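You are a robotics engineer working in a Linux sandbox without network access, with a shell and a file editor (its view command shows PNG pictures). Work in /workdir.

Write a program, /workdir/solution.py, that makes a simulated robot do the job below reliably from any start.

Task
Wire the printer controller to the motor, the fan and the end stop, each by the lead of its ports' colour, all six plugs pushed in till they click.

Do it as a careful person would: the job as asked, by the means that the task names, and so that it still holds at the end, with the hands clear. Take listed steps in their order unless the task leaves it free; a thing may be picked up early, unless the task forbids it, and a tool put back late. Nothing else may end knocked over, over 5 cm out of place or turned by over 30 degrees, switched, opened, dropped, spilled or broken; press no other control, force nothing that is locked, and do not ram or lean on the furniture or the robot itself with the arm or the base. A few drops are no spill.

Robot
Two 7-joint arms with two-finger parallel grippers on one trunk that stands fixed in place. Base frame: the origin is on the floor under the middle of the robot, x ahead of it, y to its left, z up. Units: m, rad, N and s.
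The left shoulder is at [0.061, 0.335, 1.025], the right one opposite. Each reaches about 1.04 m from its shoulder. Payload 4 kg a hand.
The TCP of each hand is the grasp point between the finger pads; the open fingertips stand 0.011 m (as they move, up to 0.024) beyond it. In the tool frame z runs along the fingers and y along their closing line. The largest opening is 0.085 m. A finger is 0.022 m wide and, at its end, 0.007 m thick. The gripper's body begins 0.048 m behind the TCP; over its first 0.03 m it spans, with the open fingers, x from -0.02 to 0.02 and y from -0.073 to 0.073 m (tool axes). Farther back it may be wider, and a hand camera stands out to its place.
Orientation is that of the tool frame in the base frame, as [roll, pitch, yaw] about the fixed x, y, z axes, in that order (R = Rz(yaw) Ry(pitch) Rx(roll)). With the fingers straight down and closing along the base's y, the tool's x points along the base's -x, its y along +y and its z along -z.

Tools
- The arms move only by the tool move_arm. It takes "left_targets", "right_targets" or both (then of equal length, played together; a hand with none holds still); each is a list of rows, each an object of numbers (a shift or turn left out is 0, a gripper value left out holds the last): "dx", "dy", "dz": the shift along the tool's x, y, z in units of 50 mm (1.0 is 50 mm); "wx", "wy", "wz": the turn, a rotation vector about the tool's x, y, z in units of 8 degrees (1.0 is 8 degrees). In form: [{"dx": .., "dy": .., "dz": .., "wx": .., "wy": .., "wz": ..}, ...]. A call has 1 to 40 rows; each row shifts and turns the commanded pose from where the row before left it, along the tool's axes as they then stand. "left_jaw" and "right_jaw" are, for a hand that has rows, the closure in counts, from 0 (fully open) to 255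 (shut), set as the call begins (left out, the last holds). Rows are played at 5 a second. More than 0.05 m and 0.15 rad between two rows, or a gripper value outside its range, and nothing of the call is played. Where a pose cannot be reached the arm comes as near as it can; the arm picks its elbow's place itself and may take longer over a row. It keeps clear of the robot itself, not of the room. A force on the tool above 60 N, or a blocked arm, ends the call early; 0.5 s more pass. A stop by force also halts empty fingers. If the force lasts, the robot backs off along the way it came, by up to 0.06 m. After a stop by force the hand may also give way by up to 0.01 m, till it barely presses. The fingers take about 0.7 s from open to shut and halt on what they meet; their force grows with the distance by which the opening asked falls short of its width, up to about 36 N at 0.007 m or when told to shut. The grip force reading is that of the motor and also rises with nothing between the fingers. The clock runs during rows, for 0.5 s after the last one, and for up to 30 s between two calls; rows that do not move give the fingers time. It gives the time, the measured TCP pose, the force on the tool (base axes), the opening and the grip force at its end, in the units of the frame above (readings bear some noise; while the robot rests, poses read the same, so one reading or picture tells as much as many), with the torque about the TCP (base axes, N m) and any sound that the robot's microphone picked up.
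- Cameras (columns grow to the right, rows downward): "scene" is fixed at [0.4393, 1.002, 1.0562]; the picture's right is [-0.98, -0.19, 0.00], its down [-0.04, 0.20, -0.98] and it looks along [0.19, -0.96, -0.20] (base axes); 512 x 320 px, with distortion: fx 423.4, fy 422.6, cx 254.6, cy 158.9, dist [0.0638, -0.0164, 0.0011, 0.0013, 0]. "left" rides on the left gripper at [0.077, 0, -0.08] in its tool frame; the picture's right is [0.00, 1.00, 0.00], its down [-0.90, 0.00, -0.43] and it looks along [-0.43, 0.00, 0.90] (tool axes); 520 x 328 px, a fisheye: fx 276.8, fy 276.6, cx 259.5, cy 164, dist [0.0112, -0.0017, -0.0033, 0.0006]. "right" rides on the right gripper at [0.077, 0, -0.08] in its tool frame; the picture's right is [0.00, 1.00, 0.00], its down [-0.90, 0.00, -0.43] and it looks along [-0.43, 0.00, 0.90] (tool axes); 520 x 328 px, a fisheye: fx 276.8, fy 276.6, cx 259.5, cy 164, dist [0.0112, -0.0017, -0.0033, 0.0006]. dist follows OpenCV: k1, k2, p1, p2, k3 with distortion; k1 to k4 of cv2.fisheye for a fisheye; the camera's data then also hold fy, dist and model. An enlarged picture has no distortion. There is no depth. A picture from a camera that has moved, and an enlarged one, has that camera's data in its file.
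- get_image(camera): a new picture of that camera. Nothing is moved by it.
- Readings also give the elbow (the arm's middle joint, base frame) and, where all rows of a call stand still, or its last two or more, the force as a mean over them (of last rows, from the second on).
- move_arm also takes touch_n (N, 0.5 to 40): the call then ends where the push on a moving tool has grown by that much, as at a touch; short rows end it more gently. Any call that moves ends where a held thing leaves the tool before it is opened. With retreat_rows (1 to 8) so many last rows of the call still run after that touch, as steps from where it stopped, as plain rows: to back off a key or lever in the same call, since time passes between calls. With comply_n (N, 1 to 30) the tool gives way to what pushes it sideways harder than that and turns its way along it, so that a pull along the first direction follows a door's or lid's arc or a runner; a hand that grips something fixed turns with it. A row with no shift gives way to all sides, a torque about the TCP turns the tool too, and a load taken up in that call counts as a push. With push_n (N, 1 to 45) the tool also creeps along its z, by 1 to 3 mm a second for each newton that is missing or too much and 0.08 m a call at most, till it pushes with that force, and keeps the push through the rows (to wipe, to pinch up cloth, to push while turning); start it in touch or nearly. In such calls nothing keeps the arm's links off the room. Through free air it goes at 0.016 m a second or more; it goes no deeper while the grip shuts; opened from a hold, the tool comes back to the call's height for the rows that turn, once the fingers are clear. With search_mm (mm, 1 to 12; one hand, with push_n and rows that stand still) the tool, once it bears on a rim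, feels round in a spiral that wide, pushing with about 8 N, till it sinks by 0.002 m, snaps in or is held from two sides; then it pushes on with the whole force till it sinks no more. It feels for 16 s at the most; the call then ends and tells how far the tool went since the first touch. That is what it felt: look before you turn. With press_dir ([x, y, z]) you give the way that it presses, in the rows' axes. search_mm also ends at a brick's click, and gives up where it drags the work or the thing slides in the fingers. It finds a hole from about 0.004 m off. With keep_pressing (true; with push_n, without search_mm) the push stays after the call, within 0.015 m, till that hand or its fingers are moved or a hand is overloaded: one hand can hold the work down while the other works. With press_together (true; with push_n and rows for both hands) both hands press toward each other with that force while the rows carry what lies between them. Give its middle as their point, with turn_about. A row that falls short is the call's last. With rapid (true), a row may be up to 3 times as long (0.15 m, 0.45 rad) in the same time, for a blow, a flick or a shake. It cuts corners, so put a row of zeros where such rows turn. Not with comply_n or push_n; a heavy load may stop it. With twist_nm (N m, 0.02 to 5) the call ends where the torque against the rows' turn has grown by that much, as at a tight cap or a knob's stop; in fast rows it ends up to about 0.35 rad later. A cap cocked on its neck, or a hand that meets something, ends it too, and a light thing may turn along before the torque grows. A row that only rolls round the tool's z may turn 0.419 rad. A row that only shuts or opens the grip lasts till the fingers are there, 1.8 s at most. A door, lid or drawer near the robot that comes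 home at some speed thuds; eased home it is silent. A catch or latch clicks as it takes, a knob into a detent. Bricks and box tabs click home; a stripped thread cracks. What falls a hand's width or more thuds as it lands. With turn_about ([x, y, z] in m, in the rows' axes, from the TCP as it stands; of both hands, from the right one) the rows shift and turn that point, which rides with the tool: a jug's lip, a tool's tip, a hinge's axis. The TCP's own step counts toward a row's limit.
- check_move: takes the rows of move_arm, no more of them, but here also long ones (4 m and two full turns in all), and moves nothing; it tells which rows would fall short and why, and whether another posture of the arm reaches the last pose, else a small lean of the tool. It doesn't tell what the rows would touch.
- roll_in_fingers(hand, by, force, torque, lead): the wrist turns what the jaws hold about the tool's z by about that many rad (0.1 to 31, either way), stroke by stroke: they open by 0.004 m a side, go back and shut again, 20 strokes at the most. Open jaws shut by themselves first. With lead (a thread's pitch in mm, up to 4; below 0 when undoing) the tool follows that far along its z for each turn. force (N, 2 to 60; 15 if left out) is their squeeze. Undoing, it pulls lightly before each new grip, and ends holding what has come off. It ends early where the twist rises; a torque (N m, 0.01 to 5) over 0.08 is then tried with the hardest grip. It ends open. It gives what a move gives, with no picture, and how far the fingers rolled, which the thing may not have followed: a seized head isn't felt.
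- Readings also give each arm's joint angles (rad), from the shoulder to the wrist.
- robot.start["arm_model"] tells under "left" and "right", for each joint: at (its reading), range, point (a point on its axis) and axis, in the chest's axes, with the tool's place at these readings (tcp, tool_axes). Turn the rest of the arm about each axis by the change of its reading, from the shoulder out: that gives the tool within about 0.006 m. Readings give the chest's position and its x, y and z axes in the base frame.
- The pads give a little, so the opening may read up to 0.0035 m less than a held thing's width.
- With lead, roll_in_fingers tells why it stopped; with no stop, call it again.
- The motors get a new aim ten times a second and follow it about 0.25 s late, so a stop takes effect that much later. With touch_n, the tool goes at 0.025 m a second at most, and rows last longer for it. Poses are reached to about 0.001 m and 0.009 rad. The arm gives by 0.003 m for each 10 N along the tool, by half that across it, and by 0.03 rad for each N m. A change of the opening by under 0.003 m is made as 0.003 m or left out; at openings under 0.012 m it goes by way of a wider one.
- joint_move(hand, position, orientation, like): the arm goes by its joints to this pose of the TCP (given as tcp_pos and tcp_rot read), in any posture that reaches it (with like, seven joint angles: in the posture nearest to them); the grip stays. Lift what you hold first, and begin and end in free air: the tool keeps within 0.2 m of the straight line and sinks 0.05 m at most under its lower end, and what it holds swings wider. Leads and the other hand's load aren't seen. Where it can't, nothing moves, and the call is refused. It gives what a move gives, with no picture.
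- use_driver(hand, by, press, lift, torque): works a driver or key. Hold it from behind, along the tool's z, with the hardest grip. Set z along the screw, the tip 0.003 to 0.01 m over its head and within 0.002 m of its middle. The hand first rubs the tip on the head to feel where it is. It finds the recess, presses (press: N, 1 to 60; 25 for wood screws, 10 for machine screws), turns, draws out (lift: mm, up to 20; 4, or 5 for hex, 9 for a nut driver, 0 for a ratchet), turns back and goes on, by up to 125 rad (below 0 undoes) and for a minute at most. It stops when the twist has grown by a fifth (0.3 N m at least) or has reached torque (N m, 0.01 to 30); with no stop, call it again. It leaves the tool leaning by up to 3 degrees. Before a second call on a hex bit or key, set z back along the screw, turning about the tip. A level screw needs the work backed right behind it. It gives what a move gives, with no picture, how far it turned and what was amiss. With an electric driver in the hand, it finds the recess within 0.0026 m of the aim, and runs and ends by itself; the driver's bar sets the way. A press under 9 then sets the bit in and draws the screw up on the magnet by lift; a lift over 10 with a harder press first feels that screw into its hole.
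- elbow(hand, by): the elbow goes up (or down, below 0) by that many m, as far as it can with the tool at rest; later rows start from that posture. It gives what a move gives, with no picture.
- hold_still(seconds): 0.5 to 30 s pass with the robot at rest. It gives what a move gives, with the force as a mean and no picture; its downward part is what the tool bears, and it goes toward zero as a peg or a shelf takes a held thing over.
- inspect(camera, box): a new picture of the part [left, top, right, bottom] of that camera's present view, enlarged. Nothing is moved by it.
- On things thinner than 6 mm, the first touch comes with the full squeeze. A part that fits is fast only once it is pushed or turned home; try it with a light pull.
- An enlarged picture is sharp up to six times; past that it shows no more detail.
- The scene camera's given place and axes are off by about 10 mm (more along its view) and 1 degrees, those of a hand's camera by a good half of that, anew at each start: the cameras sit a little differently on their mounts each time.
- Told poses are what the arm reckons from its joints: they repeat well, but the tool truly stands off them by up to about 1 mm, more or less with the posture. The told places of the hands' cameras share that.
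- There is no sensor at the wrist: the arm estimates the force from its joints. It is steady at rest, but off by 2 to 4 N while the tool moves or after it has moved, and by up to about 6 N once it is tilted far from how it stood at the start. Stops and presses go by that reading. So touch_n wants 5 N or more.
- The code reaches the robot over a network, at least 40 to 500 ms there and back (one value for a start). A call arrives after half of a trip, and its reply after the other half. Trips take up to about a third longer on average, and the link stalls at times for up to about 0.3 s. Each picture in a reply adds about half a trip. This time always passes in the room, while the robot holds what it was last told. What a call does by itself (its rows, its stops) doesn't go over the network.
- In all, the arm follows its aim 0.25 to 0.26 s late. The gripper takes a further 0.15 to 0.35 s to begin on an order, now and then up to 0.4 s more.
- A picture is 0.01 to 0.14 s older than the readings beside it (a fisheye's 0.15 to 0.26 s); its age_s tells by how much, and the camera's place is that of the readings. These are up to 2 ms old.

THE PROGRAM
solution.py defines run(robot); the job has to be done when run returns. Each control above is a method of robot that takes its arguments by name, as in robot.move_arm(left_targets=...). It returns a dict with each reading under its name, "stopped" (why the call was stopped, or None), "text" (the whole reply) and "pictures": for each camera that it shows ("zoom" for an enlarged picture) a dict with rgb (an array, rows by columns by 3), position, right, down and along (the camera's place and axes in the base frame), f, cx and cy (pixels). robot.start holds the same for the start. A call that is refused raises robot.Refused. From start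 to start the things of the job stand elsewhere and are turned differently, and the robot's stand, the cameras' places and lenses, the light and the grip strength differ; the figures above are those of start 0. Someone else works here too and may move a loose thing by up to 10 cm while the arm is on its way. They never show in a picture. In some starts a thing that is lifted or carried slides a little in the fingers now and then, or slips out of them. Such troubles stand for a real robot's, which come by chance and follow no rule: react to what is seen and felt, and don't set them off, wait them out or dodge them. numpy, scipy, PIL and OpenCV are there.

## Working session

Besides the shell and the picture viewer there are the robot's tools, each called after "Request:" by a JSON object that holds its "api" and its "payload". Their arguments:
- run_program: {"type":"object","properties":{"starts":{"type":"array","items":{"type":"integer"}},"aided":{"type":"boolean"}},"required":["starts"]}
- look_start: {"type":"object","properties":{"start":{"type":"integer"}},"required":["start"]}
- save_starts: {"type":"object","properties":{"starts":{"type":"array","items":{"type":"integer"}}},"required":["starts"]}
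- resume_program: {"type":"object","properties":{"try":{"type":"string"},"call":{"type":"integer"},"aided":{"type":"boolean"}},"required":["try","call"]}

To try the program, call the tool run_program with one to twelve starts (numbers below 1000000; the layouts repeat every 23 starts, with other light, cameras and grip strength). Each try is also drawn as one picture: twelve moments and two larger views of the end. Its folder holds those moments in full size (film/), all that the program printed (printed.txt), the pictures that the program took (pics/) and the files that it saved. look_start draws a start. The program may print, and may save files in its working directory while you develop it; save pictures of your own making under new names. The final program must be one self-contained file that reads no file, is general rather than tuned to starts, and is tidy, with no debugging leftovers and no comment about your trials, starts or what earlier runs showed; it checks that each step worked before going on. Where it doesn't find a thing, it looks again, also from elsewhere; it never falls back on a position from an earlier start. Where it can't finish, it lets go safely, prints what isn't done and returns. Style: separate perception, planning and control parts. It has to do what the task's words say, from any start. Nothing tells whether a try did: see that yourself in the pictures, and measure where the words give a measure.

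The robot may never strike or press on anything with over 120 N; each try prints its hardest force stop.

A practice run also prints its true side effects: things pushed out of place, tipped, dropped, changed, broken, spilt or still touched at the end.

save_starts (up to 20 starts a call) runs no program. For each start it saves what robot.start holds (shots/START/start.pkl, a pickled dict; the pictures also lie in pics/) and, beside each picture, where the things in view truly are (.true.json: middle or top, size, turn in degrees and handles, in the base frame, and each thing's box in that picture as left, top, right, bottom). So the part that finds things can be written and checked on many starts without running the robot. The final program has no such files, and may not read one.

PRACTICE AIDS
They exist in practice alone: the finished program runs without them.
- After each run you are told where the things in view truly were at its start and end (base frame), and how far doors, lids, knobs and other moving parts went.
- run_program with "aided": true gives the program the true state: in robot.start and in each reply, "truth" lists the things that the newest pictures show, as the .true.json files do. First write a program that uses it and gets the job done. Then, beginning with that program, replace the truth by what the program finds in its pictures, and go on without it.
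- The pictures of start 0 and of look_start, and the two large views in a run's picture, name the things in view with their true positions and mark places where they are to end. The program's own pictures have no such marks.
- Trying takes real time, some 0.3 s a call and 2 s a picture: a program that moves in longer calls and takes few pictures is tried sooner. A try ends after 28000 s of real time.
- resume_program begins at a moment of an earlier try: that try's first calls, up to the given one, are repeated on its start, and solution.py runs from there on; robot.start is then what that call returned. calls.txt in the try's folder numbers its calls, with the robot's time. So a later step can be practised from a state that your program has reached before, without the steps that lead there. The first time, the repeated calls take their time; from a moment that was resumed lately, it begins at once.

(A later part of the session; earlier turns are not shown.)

```bash
cd /workdir && ls && wc -l src/*.py && cat src/a_head.py src/c_planning.py
```

```text
e.py
pics
runs
shots
solution.py
src
start0
tools
view
  196 src/a_head.py
  535 src/b_perception.py
  418 src/c_planning.py
  567 src/d_control.py
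 1716 total
"""Wires a printer controller to its motor, its fan and its end stop.

The left hand does the work. Its camera finds the row of boxes, calibrates
itself on the coloured port patches and locates each plug, first on the bench
and again between the fingers. Each plug is pushed in until it is heard to
click. A port that is too far off for an upright hand gets its plug by way of
the controller's port of the same colour, which holds the plug while the hand
takes it again at a slant.

Frames: a plug's origin is the middle of its body's front face, with x along
the nose and z up. A port's frame is that of a plug seated in it.
"""
import itertools
import re
from dataclasses import dataclass
from functools import cached_property, lru_cache

import cv2
import numpy as np
from scipy.ndimage import gaussian_filter1d, map_coordinates
from scipy.optimize import least_squares
from scipy.spatial.transform import Rotation

MM = 0.001
DEG = np.pi / 180
UP = np.array([0.0, 0.0, 1.0])

# The leads.
COLOURS = ("blue", "red", "yellow")
PLUG_WIDTH = {"blue": 18.2 * MM, "red": 13 * MM, "yellow": 15.6 * MM}
PLUG_LENGTH, PLUG_HEIGHT, PLUG_ROUNDING = 22 * MM, 11 * MM, 0.65 * MM
RIM_GLOSS = 0.15 * MM  # the colour ends this far inside a body's outline
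NOSE_LENGTH, NOSE_INSET = 6.35 * MM, 3 * MM
BOOT_RADIUS, CABLE_WIDTH = 3.3 * MM, 4 * MM
SLACK_SPAN = 0.28  # over this distance a lead still has its slack

# The boxes. A block is (from, to) along the x, y and z of a box's middle port.
DEVICE = {"blue": "motor", "red": "fan", "yellow": "end stop"}
PATCH_SIZE = (32.1 * MM, 22.1 * MM)
PORT_PITCH, PORT_HEIGHT = 50 * MM, 33.9 * MM
BLOCKS = {
    "controller": [((0, -78, -35), (70, 78, 28))],
    "motor": [((0, -27, -35), (52, 27, 27)), ((3, -22, 27), (49, 22, 68)), ((17, -9, 68), (35, 9, 90))],
    "fan": [((0, -27, -35), (46, 27, 27)), ((12, -27, 27), (32, 27, 80))],
    "end stop": [((0, -25, -35), (46, 25, 29)), ((8, -17, 29), (36, 17, 48))],
}
TYPICAL_BENCH = 0.74  # only to aim the first look; the height is then measured
BACK_ROOM = 0.2  # a wall may stand behind the boxes: the arm goes no farther than this behind their fronts

# The left arm.
SHOULDER = np.array([0.06, 0.33, 1.025])
WRIST_BEHIND_TCP, TIPS_BEYOND_TCP = 0.3095, 24 * MM
UPPER_ARM, FOREARM = 0.421, 0.314
SWIVEL = 68 * DEG  # of the elbow, from straight up toward the robot's middle
MOST_BEND, MOST_TWIST = 1.92, 2.8  # of the wrist
LEAST_REACH, EASY_REACH, FULL_REACH = 0.33, 0.715, 0.728  # from the shoulder to the wrist
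FULL_OPENING, FINGER_WIDTH, FINGER_THICKNESS = 85.2 * MM, 22 * MM, 7.5 * MM


# ---------------------------------------------------------------- geometry

class Pose:
    """A position p with axes R."""

    def __init__(self, p=(0, 0, 0), R=None):
        self.p = np.array(p, float)
        self.R = np.eye(3) if R is None else np.array(R, float)

    @classmethod
    def from_vector(cls, vector):
        return cls(vector[:3], turn(vector[3:6]))

    def vector(self):
        return np.r_[self.p, Rotation.from_matrix(self.R).as_rotvec()]

    def __matmul__(self, other):
        return Pose(self(other.p), self.R @ other.R)

    def __call__(self, points):
        return np.asarray(points) @ self.R.T + self.p

    def inverse(self):
        return Pose(-self.p @ self.R, self.R.T)

    def moved(self, shift):
        return Pose(self.p + shift, self.R)

    @property
    def heading(self):
        return np.arctan2(self.R[1, 0], self.R[0, 0])


def turn(rotation_vector):
    return Rotation.from_rotvec(rotation_vector).as_matrix()


def level(point, heading):
    return Pose(point, turn(heading * UP))


def unit(vectors):
    return vectors / np.maximum(np.linalg.norm(vectors, axis=-1, keepdims=True), 1e-12)


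def wrapped(angle, middle=0.0):
    return (angle - middle + np.pi) % (2 * np.pi) - np.pi + middle


def grid(*axes):
    """All combinations of the values along each axis, one to a row."""
    return np.stack(np.meshgrid(*axes, indexing="ij"), -1).reshape(-1, len(axes)).astype(float)


def corners(low, high):
    return grid(*zip(low, high))


def body_box(colour):
    half = PLUG_WIDTH[colour] / 2
    return np.array([-PLUG_LENGTH, -half, -PLUG_HEIGHT / 2]), np.array([0, half, PLUG_HEIGHT / 2])


def nose_box(colour):
    high = np.array([NOSE_LENGTH, PLUG_WIDTH[colour] / 2 - NOSE_INSET, PLUG_HEIGHT / 2 - NOSE_INSET])
    return high * [0, -1, -1], high


def tail_box(length):
    return (np.array([-PLUG_LENGTH - length, -BOOT_RADIUS, -BOOT_RADIUS]),
            np.array([-PLUG_LENGTH, BOOT_RADIUS, BOOT_RADIUS]))


@dataclass(eq=False)
class Port:
    box: str
    colour: str
    pose: Pose
    filled: bool = False

    def __post_init__(self):
        self.plug_at = self.pose.p  # where the plug that belongs here was last seen or left

    def __str__(self):
        return f"the {self.box}'s {self.colour} port"


@dataclass(eq=False)
class Plug:
    colour: str
    pose: Pose
    score: float = 0.0
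    views: tuple = ()  # the pictures in which it was found
    port: Port = None  # where it belongs

    @property
    def middle(self):
        return self.pose([-PLUG_LENGTH / 2, 0, 0])


class Row:
    """The four boxes with their six ports, from the pose of each box's middle port."""

    def __init__(self, boxes):
        self.boxes = boxes
        self.ports = [Port("controller", colour, boxes["controller"] @ Pose([0, (1 - k) * PORT_PITCH, 0]))
                      for k, colour in enumerate(COLOURS)]
        self.ports += [Port(DEVICE[colour], colour, boxes[DEVICE[colour]]) for colour in COLOURS]
        self.bench = np.mean([pose.p[2] for pose in boxes.values()]) - PORT_HEIGHT
        self.heading = boxes["controller"].heading
        ends = [port.pose.p for port in self.ports[3:] if port.colour != "red"]
        self.frame = level([*np.mean(ends, 0)[:2], self.bench], self.heading)

    def ports_of(self, colour):
        """The controller's port and the device's port of a colour."""
        return [port for port in self.ports if port.colour == colour]

    def opposite(self, port):
        """The port at the other end of a port's lead."""
        return next(other for other in self.ports_of(port.colour) if other is not port)

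    def blocks(self, without=None):
        """The boxes and the seated plugs, each as a pose with a low and a high corner."""
        blocks = [(pose, np.array(low) * MM, np.array(high) * MM)
                  for box, pose in self.boxes.items() for low, high in BLOCKS[box]]
        return blocks + [(port.pose, *box) for port in self.ports if port.filled and port is not without
                         for box in (body_box(port.colour), tail_box(25 * MM))]

    def clearance(self, points, without=None):
        """The least distance from any of the points to a block."""
        gaps = []
        for pose, low, high in self.blocks(without):
            local = pose.inverse()(points)
            gaps.append(np.linalg.norm(local - np.clip(local, low, high), axis=-1).min())
        return min(gaps)


# ---------------------------------------------------------------- planning

APPROACH = 40 * MM  # the last stretch to a grip runs along the fingers
STANDOFF = 20 * MM  # from a port to the front of a plug that is about to go in
UPRIGHT = Pose([-16.5 * MM, 0, 0])  # where the fingers' middle line crosses a plug that is to be pushed in
LEAN = 12 * DEG  # keeps the knuckles off the boxes


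def hand_axes(heading=0.0, lean=0.0, roll=0.0):
    """Fingers down with the camera behind them. lean tips them toward the heading, roll to its left."""
    return turn(heading * UP) @ turn([roll, 0, 0]) @ turn([0, -lean, 0]) @ np.diag([-1.0, 1.0, -1.0])


def withdrawn(hand, distance):
    return hand @ Pose([0, 0, -distance])


def stretch(hand):
    return np.linalg.norm(withdrawn(hand, WRIST_BEHIND_TCP).p - SHOULDER)


def elbow_at(hand, swivel):
    length, axis = stretch(hand), unit(withdrawn(hand, WRIST_BEHIND_TCP).p - SHOULDER)
    along = (UPPER_ARM ** 2 - FOREARM ** 2 + length ** 2) / (2 * length)
    inward = unit(np.cross(axis, UP))
    outward = np.cos(swivel) * np.cross(inward, axis) + np.sin(swivel) * inward
    return SHOULDER + along * axis + np.sqrt(max(UPPER_ARM ** 2 - along ** 2, 0)) * outward


def elbow_shift(hand, elbow):
    """How far to raise the elbow (below 0, to lower it) so that it stays on the robot's side, away from any wall."""
    swivel = min(np.arange(-120, 121, 2) * DEG, key=lambda swivel: np.linalg.norm(elbow_at(hand, swivel) - elbow))
    if swivel > SWIVEL - 18 * DEG or abs(swivel) < 12 * DEG:
        return 0.0
    return np.clip(elbow_at(hand, SWIVEL if swivel > 0 else 0)[2] - elbow[2], -0.35, 0.35)


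def is_reached(hand, reach=EASY_REACH):
    forearm = unit(withdrawn(hand, WRIST_BEHIND_TCP).p - elbow_at(hand, SWIVEL))
    return stretch(hand) < reach and forearm @ hand.R[:, 2] > np.cos(MOST_BEND)


def wrist_turn(hands):
    """How far the arm's last joint turns as the hand goes through these poses."""
    elbows = np.array([hand.inverse()(elbow_at(hand, SWIVEL)) for hand in hands])
    angles = np.unwrap(np.arctan2(elbows[:, 1], elbows[:, 0]))
    return angles[0] - angles[-1]


def within_reach(hand, pivot):
    """The hand, tilted about the pivot toward the shoulder as far as the arm's length and the wrist call for."""
    axis = unit(np.cross(UP, SHOULDER - pivot))
    for angle in np.arange(60) * DEG:
        tilted = Pose(pivot, turn(angle * axis)) @ hand.moved(-pivot)
        if is_reached(tilted):
            break
    return tilted


def viewing_pose(camera, target, heading, slant, distance, roll=0.0):
    """The hand's pose for a look at target along a ray that slants toward heading and rolls to its left."""
    axes = hand_axes(heading, slant - 15 * DEG, roll)
    eye = target - distance * hand_axes(heading, slant, roll)[:, 2]
    return within_reach(Pose(eye - axes @ camera.p, axes), target)


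def free_view(row, camera, target, heading, slant, distance, roll=0.0):
    """A viewing pose at that distance or as much farther as leaves the open hand room, or None."""
    for farther in np.arange(0, 0.2, 0.02):
        hand = viewing_pose(camera, target, heading, slant, distance + farther, roll)
        if (withdrawn(hand, WRIST_BEHIND_TCP).p[0] - SHOULDER[0] > LEAST_REACH and is_reached(hand)
                and room_for(row, [hand], FULL_OPENING) > 15 * MM
                and hand(fingertips(FULL_OPENING))[:, 2].min() > row.bench + 0.05):
            return hand
    return None


def close_views(row, camera, target):
    """The hand's poses for up to three close looks from different sides, the steepest first."""
    hands, sights = [], []
    for slant, roll in np.array([(10, 0), (10, 35), (10, -35), (45, 0), (30, 25), (30, -25)]) * DEG:
        hand = free_view(row, camera, target, row.heading, slant, 0.23, roll)
        if hand is None or len(hands) == 3:
            continue
        sight = unit(target - hand(camera.p))
        if all(sight @ other < np.cos(20 * DEG) for other in sights):
            hands.append(hand)
            sights.append(sight)
    return hands


@lru_cache
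def hand_surface(opening):
    """Points on the fingers, the gripper's body, the wrist and the camera, in the tool frame."""
    pad, half = FINGER_WIDTH / 2 / MM, opening / 2 / MM
    behind_tips = [0, 34, 40, 50, 88, 102, 130, 200]
    deep = [pad, pad, 20, 20, 20, 38, 40, 45]
    wide = [half + 8, half + 8, half + 20, half + 32, max(half + 32, 65), max(half + 32, 65), 50, 45]
    side = np.linspace(-1, 1, 13)
    ring = np.vstack([grid(side, [-1, 1]), grid([-1, 1], side)])
    levels = [np.c_[ring * [np.interp(d, behind_tips, deep), np.interp(d, behind_tips, wide)],
                    np.full(len(ring), TIPS_BEYOND_TCP / MM - d)] for d in (*range(0, 200, 6), 280, 370)]
    camera = grid(np.linspace(45, 105, 5), np.linspace(-25, 25, 5), np.linspace(-125, -68, 5))
    return np.vstack([*levels, camera]) * MM


def fingertips(opening):
    return grid([-FINGER_WIDTH / 2, FINGER_WIDTH / 2],
                np.array([-1, 1]) * (opening / 2 + FINGER_THICKNESS), [TIPS_BEYOND_TCP])


def room_for(row, hands, opening, without=None):
    """The least gap between the hand, at any of these poses, and the row or the space behind it."""
    points = np.vstack([hand(hand_surface(round(opening, 3))) for hand in hands])
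    return min(row.clearance(points, without), BACK_ROOM - row.frame.inverse()(points)[:, 0].max())


def between(start, end, step, angle=0.1):
    """Evenly spaced poses from start (left out) to end, no more than step or angle apart."""
    rotation = Rotation.from_matrix(start.R.T @ end.R).as_rotvec()
    count = int(max(np.linalg.norm(end.p - start.p) / step, np.linalg.norm(rotation) / angle)) + 1
    return [Pose(start.p + share * (end.p - start.p), start.R @ turn(share * rotation))
            for share in np.arange(1, count + 1) / count]


def route(row, start, goal, opening):
    """Waypoints up, across and down to goal, on the lowest way that clears the row and the seated leads."""
    for height in row.bench + np.array([0.095, 0.125, 0.16, 0.2]):
        over = [hand.moved(max(height - hand.p[2], 0) * UP) for hand in (start, goal)]
        over = [within_reach(hand, hand([0, 0, TIPS_BEYOND_TCP])) for hand in over]
        if room_for(row, between(*over, 15 * MM), opening) > 10 * MM:
            break
    return [*over, goal]


# Grips.

@dataclass(frozen=True)
class Style:
    """A way to take hold of something on the bench, in that thing's frame."""
    back: float  # from the front of the plug to the fingers' middle line
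    lean: float
    roll: float
    gap: float  # beside each pad before closing
    height: float  # of the fingertips over the bench; 0 is by touch
    cost: float


def styles(backs, leans, rolls):
    """Styles from millimetres and degrees, cheapest first. High ones pass over a cable that lies beside the plug."""
    found = []
    for back, lean, roll in itertools.product(backs, leans, rolls):
        for gap, height in ((2.5, 0),) if roll else itertools.product((5, 2.5), (1, 4.5)):
            cost = (0.06 * abs(back - 16.5) + 0.012 * abs(lean - 12) + 0.06 * abs(roll) + 0.1 * (5 - gap)
                    + 0.1 * max(height - 1, 0))
            found.append(Style(back * MM, lean * DEG, roll * DEG, gap * MM, height * MM, cost))
    return sorted(found, key=lambda style: style.cost)


PLUG_STYLES = styles((-2, 4, 10, 14, 16.5, 19, 22, 25), (-20, -10, 0, 6, 12, 18, 25, 35),
                     (0, 8, -8, 13, -13, 17, -17, 20, -20))
REGRIP_STYLE = Style(-UPRIGHT.p[0], LEAN, 0, 3 * MM, 1 * MM, 0)
REGRIP_COST = 1.5
EASY_GRIP, HARD_GRIP = 4.8, 10.0  # the most that a grip may cost before and after the lead has been tugged at
CABLE_STYLES = [Style(0, lean * DEG, 0, 5 * MM, 0, 0.02 * lean) for lean in (0, 12, 25)]


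@dataclass
class Grip:
    style: Style
    hand: Pose
    opening: float  # before closing
    width: float  # the most that the opening can be once the fingers have closed
    cost: float


def count_near(pose, others, distance):
    return sum(np.linalg.norm(pose.p - other.p) < distance for other in others)


def place_grip(style, thing, width, height, bench):
    """The grip of a style on a thing, as deep as the bench allows; None if the pads would hardly reach its sides."""
    span = width * np.cos(style.roll) + height * abs(np.sin(style.roll))
    opening = span + 2 * style.gap
    hand = thing @ Pose([-style.back, 0, 0], hand_axes(0, style.lean, style.roll))
    if hand.R[2, 2] > -0.7:
        return None
    too_low = bench + style.height - hand(fingertips(opening))[:, 2].min()
    hand = withdrawn(hand, max(too_low / -hand.R[2, 2], TIPS_BEYOND_TCP - 6 * MM))
    if height <= CABLE_WIDTH:
        return Grip(style, hand, opening, span, style.cost)
    tips = thing.inverse()(hand(grid(np.linspace(-0.5, 0.5, 22) * FINGER_WIDTH, [-span / 2, span / 2], [TIPS_BEYOND_TCP])))
    bites = np.clip(height / 2 - tips[:, 2], 0, height) * (abs(tips[:, 0] + PLUG_LENGTH / 2) < PLUG_LENGTH / 2)
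    bite = bites.reshape(-1, 2).mean(0).min()
    if bite < (0.6 * MM if style.roll else 1.8 * MM):
        return None
    return Grip(style, hand, opening, span, style.cost + 0.3 * max(5 - bite / MM, 0))


def clutter(grip, around):
    """A cost for the leads that the fingers would land on, and for a raised cable that would be caught between them."""
    def occupied(across, rise):
        points = grid(np.linspace(-1, 1, 9) * FINGER_WIDTH / 2, across, TIPS_BEYOND_TCP - rise)
        return around.occupied(grip.hand(points)).reshape(-1, len(across), len(rise))

    low, high = np.array([0.5, 2, 4, 6, 9]) * MM, np.arange(13, 42, 2.5) * MM
    aside = np.linspace(grip.width / 2 + 1.8 * MM, grip.opening / 2 + FINGER_THICKNESS + 0.5 * MM, 6)
    inner = np.where(aside < grip.opening / 2 + FINGER_THICKNESS / 2, 1.5, 0.5)[:, None]
    landed_on = np.mean([occupied(side * aside, np.r_[low, high[::2]]) * inner for side in (-1, 1)])
    caught = occupied(np.linspace(-1, 1, 11) * (grip.opening / 2 + 1 * MM), high)
    return 40 * landed_on + min(0.3 * caught.sum(), 5)


def is_clear(row, grip):
    way = [withdrawn(grip.hand, distance) for distance in (0, APPROACH / 2, APPROACH)]
    return (all(stretch(hand) > 0.9 * LEAST_REACH and is_reached(hand, FULL_REACH) for hand in way)
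            and room_for(row, way, grip.opening) > 3 * MM)


def best_grip(grips, row, around, misses, limit, surcharge=lambda grip: 0):
    """The cheapest grip for which there is room, or None. misses are hand poses at grips that failed."""
    best = None
    for grip in filter(None, grips):
        if grip.cost >= limit or stretch(grip.hand) > FULL_REACH:
            continue
        grip.cost += 1.5 * count_near(grip.hand, misses, 3 * MM) + 1.2 * count_near(grip.hand, misses, 14 * MM)
        grip.cost += clutter(grip, around) if around else 0
        if grip.cost < limit and is_clear(row, grip):
            grip.cost += surcharge(grip)
            if grip.cost < limit:
                best, limit = grip, grip.cost
    return best


def plug_grip(row, plug, port, around, misses, limit):
    """The best grip on a loose plug, across its width or its height, or None. It costs more if it can't push it in."""
    def surcharge(grip):
        held = grip.hand.inverse() @ plug.pose
        return REGRIP_COST * (bool(grip.style.roll) or abs(held.R[1, 1]) < 0.7 or not is_good_hold(row, port, squared(held)))

    sides = [(plug.pose, PLUG_WIDTH[plug.colour], PLUG_HEIGHT),
             (right_way_up(plug.pose @ Pose(R=turn([np.pi / 2, 0, 0]))), PLUG_HEIGHT, PLUG_WIDTH[plug.colour])]
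    grips = (place_grip(style, *side, row.bench) for style in PLUG_STYLES for side in sides if side[0].R[2, 2] > 0.4)
    return best_grip(grips, row, around, misses, limit, surcharge)


def cable_grip(row, plug, view, misses):
    """The best grip on a plug's cable, as near to the plug as may be, or None."""
    grips = []
    for pose in find_cable(view, row, plug.colour):
        distance = np.linalg.norm(pose.p - plug.pose([-45 * MM, 0, 0]))
        for heading, style in itertools.product(pose.heading + np.array([0, np.pi]), CABLE_STYLES):
            if distance < 0.16 and abs(wrapped(heading - row.heading)) < 110 * DEG:
                grips.append(place_grip(style, level(pose.p, heading), CABLE_WIDTH + 4 * MM, 0, row.bench))
                grips[-1].cost += distance / 0.05
    return best_grip(grips, row, Surroundings([view], row, plug), misses, limit=12.0)


def is_good_hold(row, port, held, margin=0.0):
    """Whether the hand can seat a plug that it holds at the pose held: by its body, within reach and with room."""
    seated = port.pose @ held.inverse()
    waiting = port.pose @ Pose([-STANDOFF, 0, 0]) @ held.inverse()
    pads = held.inverse()([0, 0, TIPS_BEYOND_TCP - 5 * MM])
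    return (-pads[0] < PLUG_LENGTH + 1 * MM + margin / 2 and abs(held.R[2, 0]) < np.sin(29 * DEG)
            and max(stretch(seated), stretch(waiting)) < EASY_REACH + margin
            and room_for(row, [seated], PLUG_WIDTH[port.colour], without=port) > 1.5 * MM - margin / 6)


def squared(held):
    """A plug's pose in the hand once the pads have centred it and laid its sides flat."""
    pitch = np.arctan2(held.R[2, 0], -held.R[0, 0])
    return Pose(held.p * [1, 0, 1], np.diag([-1.0, 1.0, -1.0]) @ turn([0, pitch, 0]))


def resting_hand(spot, held):
    """The hand's pose that lays the plug flat at the spot, or as nearly as the hand can tilt."""
    hand = spot @ held.inverse()
    axis = np.cross(hand.R[:, 2], -UP)
    excess = max(np.arccos(-hand.R[2, 2]) - 40 * DEG, 0)
    return within_reach(Pose(spot.p, turn(excess * unit(axis))) @ hand.moved(-spot.p), spot.p)


def slide_to(hand, goal, axis):
    """Waypoints for open fingers that are around a plug: first into line with it, then along its axis to goal."""
    tips = hand([0, 0, TIPS_BEYOND_TCP]) - goal([0, 0, TIPS_BEYOND_TCP])
    over = goal.moved(max(tips[2], 3 * MM) * UP)
    return [over.moved(axis * (tips @ axis)), over, goal]


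def updated_hold(held, seen, eye):
    """A plug's pose in the hand after a new look. Unless it has slid, only the shift across the sight line is trusted."""
    change = (held.inverse() @ seen).vector()
    ray = unit(held.inverse()(eye))
    across = change[:3] - ray * (ray @ change[:3])
    if np.linalg.norm(across) > 1 * MM or abs(change[3:]).max() > 3 * DEG or np.linalg.norm(change[:3]) > 4 * MM:
        return seen
    return held @ Pose(across)


def grip_in_port(plug_pose, roll=0.0):
    """The hand's pose for taking hold of a plug that sticks in a port."""
    depth = 7 * MM if roll else 2 * MM
    return withdrawn(plug_pose @ Pose(UPRIGHT.p, hand_axes(0, LEAN, roll)), TIPS_BEYOND_TCP - depth)


def roll_for(port):
    """The hand's roll at the port: none if an upright hand reaches it, else across the plug's diagonal."""
    toward_shoulder = -np.sign(port.pose.inverse()(SHOULDER)[1])
    diagonal = np.arctan2(PLUG_HEIGHT - 2 * PLUG_ROUNDING, PLUG_WIDTH[port.colour] - 2 * PLUG_ROUNDING)
    for roll in toward_shoulder * np.array([0, diagonal, diagonal + 8 * DEG, diagonal + 16 * DEG]):
        hand = grip_in_port(port.pose, roll)
        if max(stretch(hand), stretch(hand.moved(-STANDOFF * port.pose.R[:, 0]))) < EASY_REACH - 3 * MM:
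            break
    return roll


def anchors_of(row, colour):
    """Where a lead's cable is held by a seated plug."""
    return [port.pose([-50 * MM, 0, 0]) for port in row.ports_of(colour) if port.filled]


def free_spot(row, port, near, surroundings, tried, held=None, to_stay=True):
    """A level pose on the bench, not far from near, where a port's plug would lie free and within easy reach.

    tried are spots that have been used before; held is the plug's pose in the hand.
    If the plug is to stay there, its lead should not be crossed.
    """
    hand = withdrawn(Pose(UPRIGHT.p, hand_axes(0, LEAN)), TIPS_BEYOND_TCP)
    area = grid(np.arange(-40, 12, 3) * MM, np.arange(-27, 28, 3) * MM, [0])
    anchors, opposite = anchors_of(row, port.colour), row.opposite(port)
    own_side = unit(port.pose.p - opposite.pose.p)
    spots = []
    for x, y, angle in grid(np.arange(-150, -30, 10) * MM, np.arange(-240, 241, 10) * MM, np.array([0, -20, 20]) * DEG):
        spot = row.frame @ level([x, y, PLUG_HEIGHT / 2], angle)
        distance = np.linalg.norm(spot.p - near.p)
        if distance > 0.3 or not LEAST_REACH < stretch(spot @ hand) < EASY_REACH:
            continue
        crowd = np.max([around.covered(spot(area)) for around in surroundings], 0).mean()
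        taut = sum(max(np.linalg.norm(spot([-50 * MM, 0, 0]) - anchor) - 0.7 * SLACK_SPAN, 0) for anchor in anchors)
        crossed = np.clip(50 * MM - (spot.p - opposite.plug_at) @ own_side, 0, 60 * MM) * to_stay
        spots.append((distance + 3 * crowd + 5 * taut + 2 * crossed + 0.03 * abs(angle)
                      + 0.1 * count_near(spot, tried, 20 * MM), spot))
    roomy = (spot for _, spot in sorted(spots, key=lambda spot: spot[0])
             if held is None or room_for(row, [resting_hand(spot, held)], 30 * MM) > 6 * MM)
    return next(roomy, near)


def tug_shift(row, plug, grasp, spot):
    """How to move a grasp on a plug's cable so that the plug follows toward the spot and the lead stays slack."""
    wanted = spot.p - plug.pose.p
    wanted = unit(wanted) * np.clip(np.linalg.norm(wanted), 0.04, 0.1)
    span = SLACK_SPAN - np.linalg.norm(grasp - plug.pose.p)

    def cost(shift):
        taut = sum(max(np.linalg.norm(grasp + shift - anchor) - max(span, np.linalg.norm(grasp - anchor)), 0)
                   for anchor in anchors_of(row, plug.colour))
        push = max(shift @ plug.pose.R[:, 0], 0)
        return np.linalg.norm(shift - wanted) + 10 * taut + push + (np.linalg.norm(shift) < 0.03)

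    return min(grid(*[np.arange(-100, 101, 10) * MM] * 2, [0]), key=cost)


# The order of work.

def pair_with_ports(row, plugs):
    """Tells each loose plug its port. A lead's ends keep theirs from look to look, or it would end up crossed."""
    for colour in COLOURS:
        ends = [plug for plug in plugs if plug.colour == colour]
        empty = [port for port in row.ports_of(colour) if not port.filled]
        pairings = (list(zip(ends, ports)) for ports in itertools.permutations(empty, len(ends)))
        for plug, port in min(pairings, key=lambda pairs: sum(np.sum((a.middle - b.plug_at) ** 2) for a, b in pairs)):
            plug.port, port.plug_at = port, plug.middle


def first_stop(row, port):
    """The port into which a port's plug goes next. One for a far port goes into the controller's first."""
    return row.opposite(port) if roll_for(port) and not row.opposite(port).filled else port


def entanglement(row, plug, plugs):
    """A cost for crossing the plug's own lead, and for the loose plugs under its raised cable, once it is seated."""
    port, opposite = plug.port, row.opposite(plug.port)
    mate = next((other for other in plugs if other.port is opposite), None)
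    first, second = port.pose, (mate or opposite).pose
    points = [first([-25 * MM, 0, 0]), first([-0.16, 0, 0]), second([-0.16, 0, 0]), second([-25 * MM, 0, 0])]
    share = np.linspace(0, 0.35, 20)[:, None]
    leg = sum(weight * share ** k * (1 - share) ** (3 - k) * points[k] for k, weight in enumerate((1, 3, 3, 1)))
    covered = [other for other in plugs
               if other is not plug and np.linalg.norm((leg - other.middle)[:, :2], axis=1).min() < 25 * MM]
    past_mate = (first.p - second.p) @ (first.p - opposite.pose.p) < 0
    in_mates_way = not opposite.filled and first_stop(row, opposite) is port
    return len(covered) + (mate in covered) + 8 * past_mate + 18 * in_mates_way


def next_plug(row, plugs, misses, attempts):
    """The loose plug to take next. attempts counts the steps spent on each lead so far.

    The leads are completed in the order of COLOURS, but first ends go in when it suits: those for far ports early,
    and none over another loose plug if that can be helped. A plug that is awkward to take is seen to early,
    while its other end is free to follow.
    """
    def cost(plug):
        controller, device = row.ports_of(plug.colour)
        begun = controller.filled or device.filled
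        out_of_turn = begun and any(not port.filled for earlier in COLOURS[:COLOURS.index(plug.colour)]
                                    for port in row.ports_of(earlier))
        grip = plug_grip(row, plug, first_stop(row, plug.port), None, misses, EASY_GRIP)
        effort = entanglement(row, plug, plugs)
        if grip is None or grip.cost >= REGRIP_COST:
            effort += 3 if begun else -3
        else:
            effort += min(0.3 * clutter(grip, Surroundings(plug.views, row, plug)), 1)
        far = 40 * max(stretch(grip_in_port(device.pose)) - 0.7, 0) * (not begun and bool(roll_for(device)))
        return effort - far + 20 * out_of_turn - 0.3 * begun + 2 * max(attempts[plug.colour] - 4, 0)

    return min(plugs, key=cost)
```

```bash
cd /workdir && sed -n 1,330p src/d_control.py
```

```text
# ----------------------------------------------------------------- control

MOST_STEPS = 26
PRESS_FORCES = (29, 42)
HOME = Pose([0.42, 0.15, 1.1], hand_axes())


class Setback(Exception):
    """A step did not work out."""


def tcp(reading, hand):
    return Pose(reading[f"{hand}_tcp_pos"], Rotation.from_euler("xyz", reading[f"{hand}_tcp_rot"]).as_matrix())


def rows_along(start, waypoints, step):
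    """The rows of move_arm that lead from start through the waypoints."""
    rows = []
    for waypoint in waypoints:
        for pose in between(start, waypoint, step):
            change = (start.inverse() @ pose).vector() / np.repeat([50 * MM, 8 * DEG], 3)
            rows.append(dict(zip(("dx", "dy", "dz", "wx", "wy", "wz"), change.tolist())))
            start = pose
    return rows


class Arm:
    """The left arm with its gripper and its camera."""

    def __init__(self, robot):
        self.robot = robot
        self.reading = robot.start
        self.lens = View(robot.start["pictures"]["left"])
        self.told_camera = self.pose.inverse() @ self.lens.told
        self.mount = Pose()
        self.sounds = []

    @property
    def pose(self):
        return tcp(self.reading, "left")

    @property
    def camera(self):
        return self.told_camera @ self.mount

    @property
    def opening(self):
        return self.reading["left_opening"]

    @property
    def twist(self):
        return self.reading["left_joint angles"][6]

    @property
    def clicked(self):
        """Whether the last plug that was heard went in rather than out."""
        return re.findall("snap|pop", " ".join(self.sounds))[-1:] == ["snap"]

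    def play(self, rows, **options):
        """Plays rows; False if they were cut short."""
        for first in range(0, len(rows), 40):
            self.reading = self.robot.move_arm(left_targets=rows[first:first + 40], **options)
            self.sounds += re.findall(r"heard: (.*)", self.reading["text"])
            if self.reading["stopped"]:
                return False
        return True

    def move(self, *waypoints, step=30 * MM, **options):
        return self.play(rows_along(self.pose, waypoints, step) + [{}] * 2, **options)

    def creep(self, target, direction, distances, **options):
        """Closes in on target along direction in stages, each of which takes out the last one's error."""
        return all(self.move(target.moved(-distance * MM * direction), step=3 * MM, **options)
                   for distance in distances)

    def press(self, direction, force, **options):
        self.play([{}] * 8, push_n=force, press_dir=(direction @ self.pose.R).tolist(), **options)

    def grip(self, opening):
        counts = int(np.clip(255 * (1 - opening / FULL_OPENING), 0, 255))
        self.play([{}] * 6, left_jaw=counts)

    def look(self, points=None):
        """A picture, enlarged around the points if any are given."""
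        if points is None:
            return View(self.robot.get_image(camera="left")["pictures"]["left"], self.mount)
        pixels = np.clip(self.lens.project(points, self.pose @ self.camera), 0, self.lens.size)
        half = np.maximum(np.ptp(pixels, axis=0) / 2, 44)
        middle = np.clip((pixels.min(0) + pixels.max(0)) / 2, half, self.lens.size - half)
        box = [int(value) for value in (*(middle - half), *(middle + half))]
        return View(self.robot.inspect(camera="left", box=box)["pictures"]["zoom"], self.mount)

    def tuck_elbow(self):
        shift = elbow_shift(self.pose, np.array(self.reading["left_elbow"]))
        if abs(shift) > 0.03:
            self.reading = self.robot.elbow(hand="left", by=float(shift))

    def make_ready(self):
        """Moves the right hand out of the way and gives the left wrist room to turn both ways."""
        right = tcp(self.reading, "right")
        rest = Pose([0.32, -0.36, 1.1], right.R)
        self.reading = self.robot.move_arm(right_targets=rows_along(right, [rest], 30 * MM))
        self.move(HOME)
        if abs(self.twist) > np.pi / 2:
            self.flip_wrist()

    def make_wrist_room(self, goal):
        """Changes the wrist's posture, high above the bench, if its last joint would come to its end before goal."""
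        twist = self.twist + wrist_turn([self.pose, *between(self.pose, goal, 50 * MM)])
        if abs(twist) > MOST_TWIST:
            high = self.pose.moved(max(HOME.p[2] - 0.1 - self.pose.p[2], 0) * UP)
            self.move(within_reach(high, high.p), Pose(HOME.p, hand_axes(self.pose.heading + np.pi)))
            self.move(Pose(HOME.p, turn((self.twist - np.sign(twist) * np.pi / 2) * UP) @ self.pose.R))
            self.flip_wrist()

    def flip_wrist(self):
        """Changes to the wrist's other posture, with the hand almost in line with the forearm so that it swings little."""
        hand = self.pose
        wrist = withdrawn(hand, WRIST_BEHIND_TCP).p
        forearm = unit(wrist - self.reading["left_elbow"])
        bend = np.arccos(hand.R[:, 2] @ forearm)
        self.move(Pose(wrist, turn(unit(np.cross(hand.R[:, 2], forearm)) * (bend - 0.3))) @ hand.moved(-wrist))
        joints = np.array(self.reading["left_joint angles"]) * [1, 1, 1, 1, 1, -1, 1] + [0, 0, 0, 0, np.pi, 0, np.pi]
        self.reading = self.robot.joint_move(hand="left", position=self.reading["left_tcp_pos"],
                                             orientation=self.reading["left_tcp_rot"], like=wrapped(joints).tolist())
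        self.move(hand)


class Job:
    """The steps of the work. Each checks its outcome and raises Setback if that is not as meant."""

    def __init__(self, robot):
        self.arm = Arm(robot)
        self.row = None
        self.views = []  # of the bench, from the last survey
        self.load = None  # the plug between the fingers, in the hand's frame
        self.taken = None  # that plug where it was taken up
        self.hanging = {}  # by port, plugs that stick in it but are not home
        self.reseated = []  # ports whose plugs have been pressed a second time
        self.misses = []  # the hand's poses at grips that failed
        self.unclear = []  # where a close look could not make a plug out
        self.spots = []  # where plugs have been laid down
        self.port = None  # where the plug in work belongs
        self.attempts = dict.fromkeys(COLOURS, 0)
        self.tugs = dict.fromkeys(COLOURS, 0)

    def travel(self, goal, opening=None, careful=False):
        """Goes to goal over the things on the bench. A careful hand stops if its lead snags."""
        if self.load is None:
            self.arm.make_wrist_room(goal)
        waypoints = route(self.row, self.arm.pose, goal, max(opening or 0, self.arm.opening))
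        options = {"touch_n": 10} if careful else {}
        if opening is not None:
            options["left_jaw"] = int(255 * (1 - opening / FULL_OPENING))
        if not self.arm.move(*waypoints, **options):
            raise Setback("the hand was stopped on its way")

    def look_with(self, hand, points):
        self.travel(hand, FULL_OPENING)
        view = self.arm.look(points)
        self.arm.tuck_elbow()
        return view

    def look_from(self, target, heading, slant, distance, points):
        """A picture of the points from that side, or from more in front if the hand has no room there."""
        for heading, slant in ((heading, slant), (self.row.heading, slant), (self.row.heading, 35 * DEG)):
            if hand := free_view(self.row, self.arm.camera, target, heading, slant, distance):
                return self.look_with(hand, points)
        return self.arm.look()

    # Finding things.

    def find_boxes(self):
        for x, y in ((0.68, 0.28), (0.62, 0.1), (0.78, 0.25), (0.5, 0.28), (0.62, -0.1)):
            self.arm.move(viewing_pose(self.arm.camera, np.array([x, y, TYPICAL_BENCH]), 0, 15 * DEG, 0.45))
            guess = find_controller(self.arm.look())
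            if guess is None:
                continue
            for aside, slant, distance in ((0, 50, 0.34), (-0.05, 58, 0.4), (0.05, 45, 0.3)):
                self.arm.move(viewing_pose(self.arm.camera, guess([0, aside, 0]), guess.heading, slant * DEG, distance))
                self.row = find_row(self.arm.look(guess(corners([0, -0.3, -0.06], [0, 0.3, 0.06]))), guess)
                if self.row and self.measure_ports():
                    return
        self.row = None
        raise Setback("the boxes were not found")

    def measure_ports(self):
        """Measures the ports closely, and with them the camera's mount; False if a box was not seen well."""
        row, sightings = self.row, []
        for box, pose in sorted(row.boxes.items(), key=lambda item: row.frame.inverse()(item[1].p)[1]):
            ports = [port for port in row.ports if port.box == box]
            patches = np.vstack([port.pose(corners([0, -0.032, -0.027], [0, 0.032, 0.027])) for port in ports])
            angles = [(0, 35), (0, 62), (-35, 45), (35, 45), (-18, 55), (18, 55)]
            wanted, seen = (4 if box == "controller" else 2), 0
            for aside, slant in angles:
                view = self.look_from(pose.p, row.heading + aside * DEG, slant * DEG, 0.19, patches)
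                found = [(view, port, measure_patch(view, port)) for port in ports]
                found = [sighting for sighting in found if sighting[2] is not None]
                sightings += found
                seen += bool(found)
                if seen == wanted:
                    break
            if not seen:
                return False
        self.arm.mount, self.row, misfits = calibrate(row, sightings)
        return np.median(misfits) < 0.5 * MM

    def survey(self):
        """The loose plugs of the leads that are not done."""
        row = self.row
        wanted = {colour: sum(not port.filled for port in row.ports_of(colour)) for colour in COLOURS}
        found = {colour: [] for colour in COLOURS if wanted[colour]}
        stations = [(-0.11, -0.12, 0), (-0.11, 0.12, 0), (-0.04, 0.26, 0), (-0.04, -0.26, 0), (-0.03, 0, 0), (-0.24, 0, 0)]
        stations[:2] = sorted(stations[:2], key=lambda station: np.linalg.norm(row.frame(station) - self.arm.pose.p))
        self.views = []
        for station in stations:
            area = row.frame(station + corners([-0.15, -0.2, 0], [0.15, 0.2, 0]))
            self.views.append(self.look_from(row.frame(station), row.heading, 15 * DEG, 0.37, area))
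            found = {colour: distinct(plugs + find_plugs(self.views[-1], row, colour))[:wanted[colour]]
                     for colour, plugs in found.items()}
            if sum(plug.score > 0.7 for plugs in found.values() for plug in plugs) == sum(wanted.values()):
                break
        plugs = sum(found.values(), [])
        pair_with_ports(row, plugs)
        return plugs

    def check_ports(self, ports):
        """Looks whether each port has its plug. One counts as home only if it was also heard to click."""
        for box, pose in self.row.boxes.items():
            pending = [port for port in ports if port.box == box]
            for aside, slant in ((0, 15), (-30, 25), (30, 25)):
                if not pending:
                    break
                area = np.vstack([port.pose(corners([-0.045, -0.02, 0], [0.01, 0.02, 0])) for port in pending])
                view = self.look_from(area.mean(0), pose.heading + aside * DEG, slant * DEG, 0.2, area)
                for port in list(pending):
                    plug = locate_in_port(view, port)
                    self.hanging.pop(port, None)
                    if plug and not (port.filled and gap_at(port, plug) < (2 if port in self.reseated else 1) * MM):
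                        self.hanging[port] = plug
                    if plug or not port.filled:
                        pending.remove(port)
            for port in pending:
                port.filled = False

    def look_closely(self, plug):
        """The plug as seen from above and from two sides."""
        area = plug.pose(corners([-0.06, -0.035, 0], [0.025, 0.035, 0.03]))
        views = [self.look_with(hand, area) for hand in close_views(self.row, self.arm.camera, plug.middle)[::-1]]
        found = locate_loose(views[::-1], self.row, plug) if views else None
        if found is None:
            self.unclear.append(plug.pose)
            raise Setback(f"the {plug.colour} plug was not found on a close look")
        return found

    # Handling.

    def lower_onto(self, grip):
        """Brings the open fingers down to a grip on the bench, by feel."""
        arm, down = self.arm, grip.hand.R[:, 2]
        self.travel(withdrawn(grip.hand, APPROACH), grip.opening)
        if arm.creep(grip.hand, down, (18, 12), touch_n=8):
            arm.creep(grip.hand, down, (0,) if grip.style.height else (2, -3), touch_n=6)
        if (grip.hand.p - arm.pose.p) @ down > 3 * MM:
            self.misses.append(grip.hand)
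            raise Setback("the fingers came down on something")

    def close_on(self, plug, grip):
        """Shuts the fingers on a plug that lies between them, and notes how they hold it."""
        arm = self.arm
        arm.grip(0)
        if not PLUG_HEIGHT - 2 * MM < arm.opening < grip.width + 1.5 * MM:
            self.misses.append(grip.hand)
            raise Setback(f"the fingers did not close on the {plug.colour} plug alone")
        self.load = Plug(plug.colour, arm.pose.inverse() @ plug.pose)
        if abs(self.load.pose.R[1, 1]) > 0.7:
            self.load.pose = squared(self.load.pose)

    def pick(self, plug, grip):
        """Takes a plug from the bench and lifts it."""
        self.lower_onto(grip)
        self.close_on(plug, grip)
        self.taken = plug
        if not grip.style.roll and abs(plug.pose.R[2, 2] - 1) < 1e-4:
            seen = self.look_in_hand((3, 1, 0.02, 0.02, 0.02, 0.02))
            self.load = seen if seen.score > 0.4 else self.load
        self.lift()

    def regrip(self):
        """Rests the plug on the bench between the barely opened fingers, and takes it again squarely."""
        arm, colour = self.arm, self.load.colour
        plug = Plug(colour, self.bring_down(to_stay=False))
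        self.release(PLUG_WIDTH[colour] + 2 * REGRIP_STYLE.gap)
        seen = locate_released(arm.look(plug.pose(corners([-0.04, -0.015, -0.006], [0.025, 0.015, 0.006]))), plug)
        if seen is None:
            raise Setback(f"the {colour} plug did not stay between the fingers")
        plug.pose = level([*seen.pose.p[:2], plug.pose.p[2]], seen.pose.heading)
        grip = place_grip(REGRIP_STYLE, plug.pose, PLUG_WIDTH[colour], PLUG_HEIGHT, self.row.bench)
        arm.move(*slide_to(arm.pose, grip.hand, plug.pose.R[:, 0]), step=2 * MM, touch_n=7)
        self.close_on(plug, grip)
        self.load = self.look_in_hand((4, 1, 0.5, 0.3, 2, 0.3))
        if self.load.score < 0.4:
            self.load = None
            raise Setback(f"the {colour} plug moved as the fingers shut")
        self.lift()

    def holds_well(self, port):
        square = -1.5 * MM < self.arm.opening - PLUG_WIDTH[port.colour] < 0.45 * MM
        return square and is_good_hold(self.row, port, self.load.pose, 4 * MM)

    def look_in_hand(self, leeway):
        hand, load = self.arm.pose, self.load
        view = self.arm.look((hand @ load.pose)(corners([-28 * MM, -13 * MM, -9 * MM], [12 * MM, 13 * MM, 9 * MM])))
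        return locate_in_hand(view, hand, self.arm.opening, load.colour, load.pose, leeway)

    def lift(self):
        """Draws the plug back a little, from under anything that lies on it, and raises it."""
        hand = self.arm.pose
        back = hand.moved(-12 * MM * (hand @ self.load.pose).R[:, 0] + 4 * MM * UP)
        if not self.arm.move(back, withdrawn(back, APPROACH), touch_n=9):
            self.misses.append(hand)
            raise Setback(f"the {self.load.colour} lead did not come up freely")

    def release(self, opening):
        if self.load:
            self.port.plug_at = (self.arm.pose @ self.load.pose).p
        self.load = None
        self.arm.grip(opening)

    def let_go(self):
```

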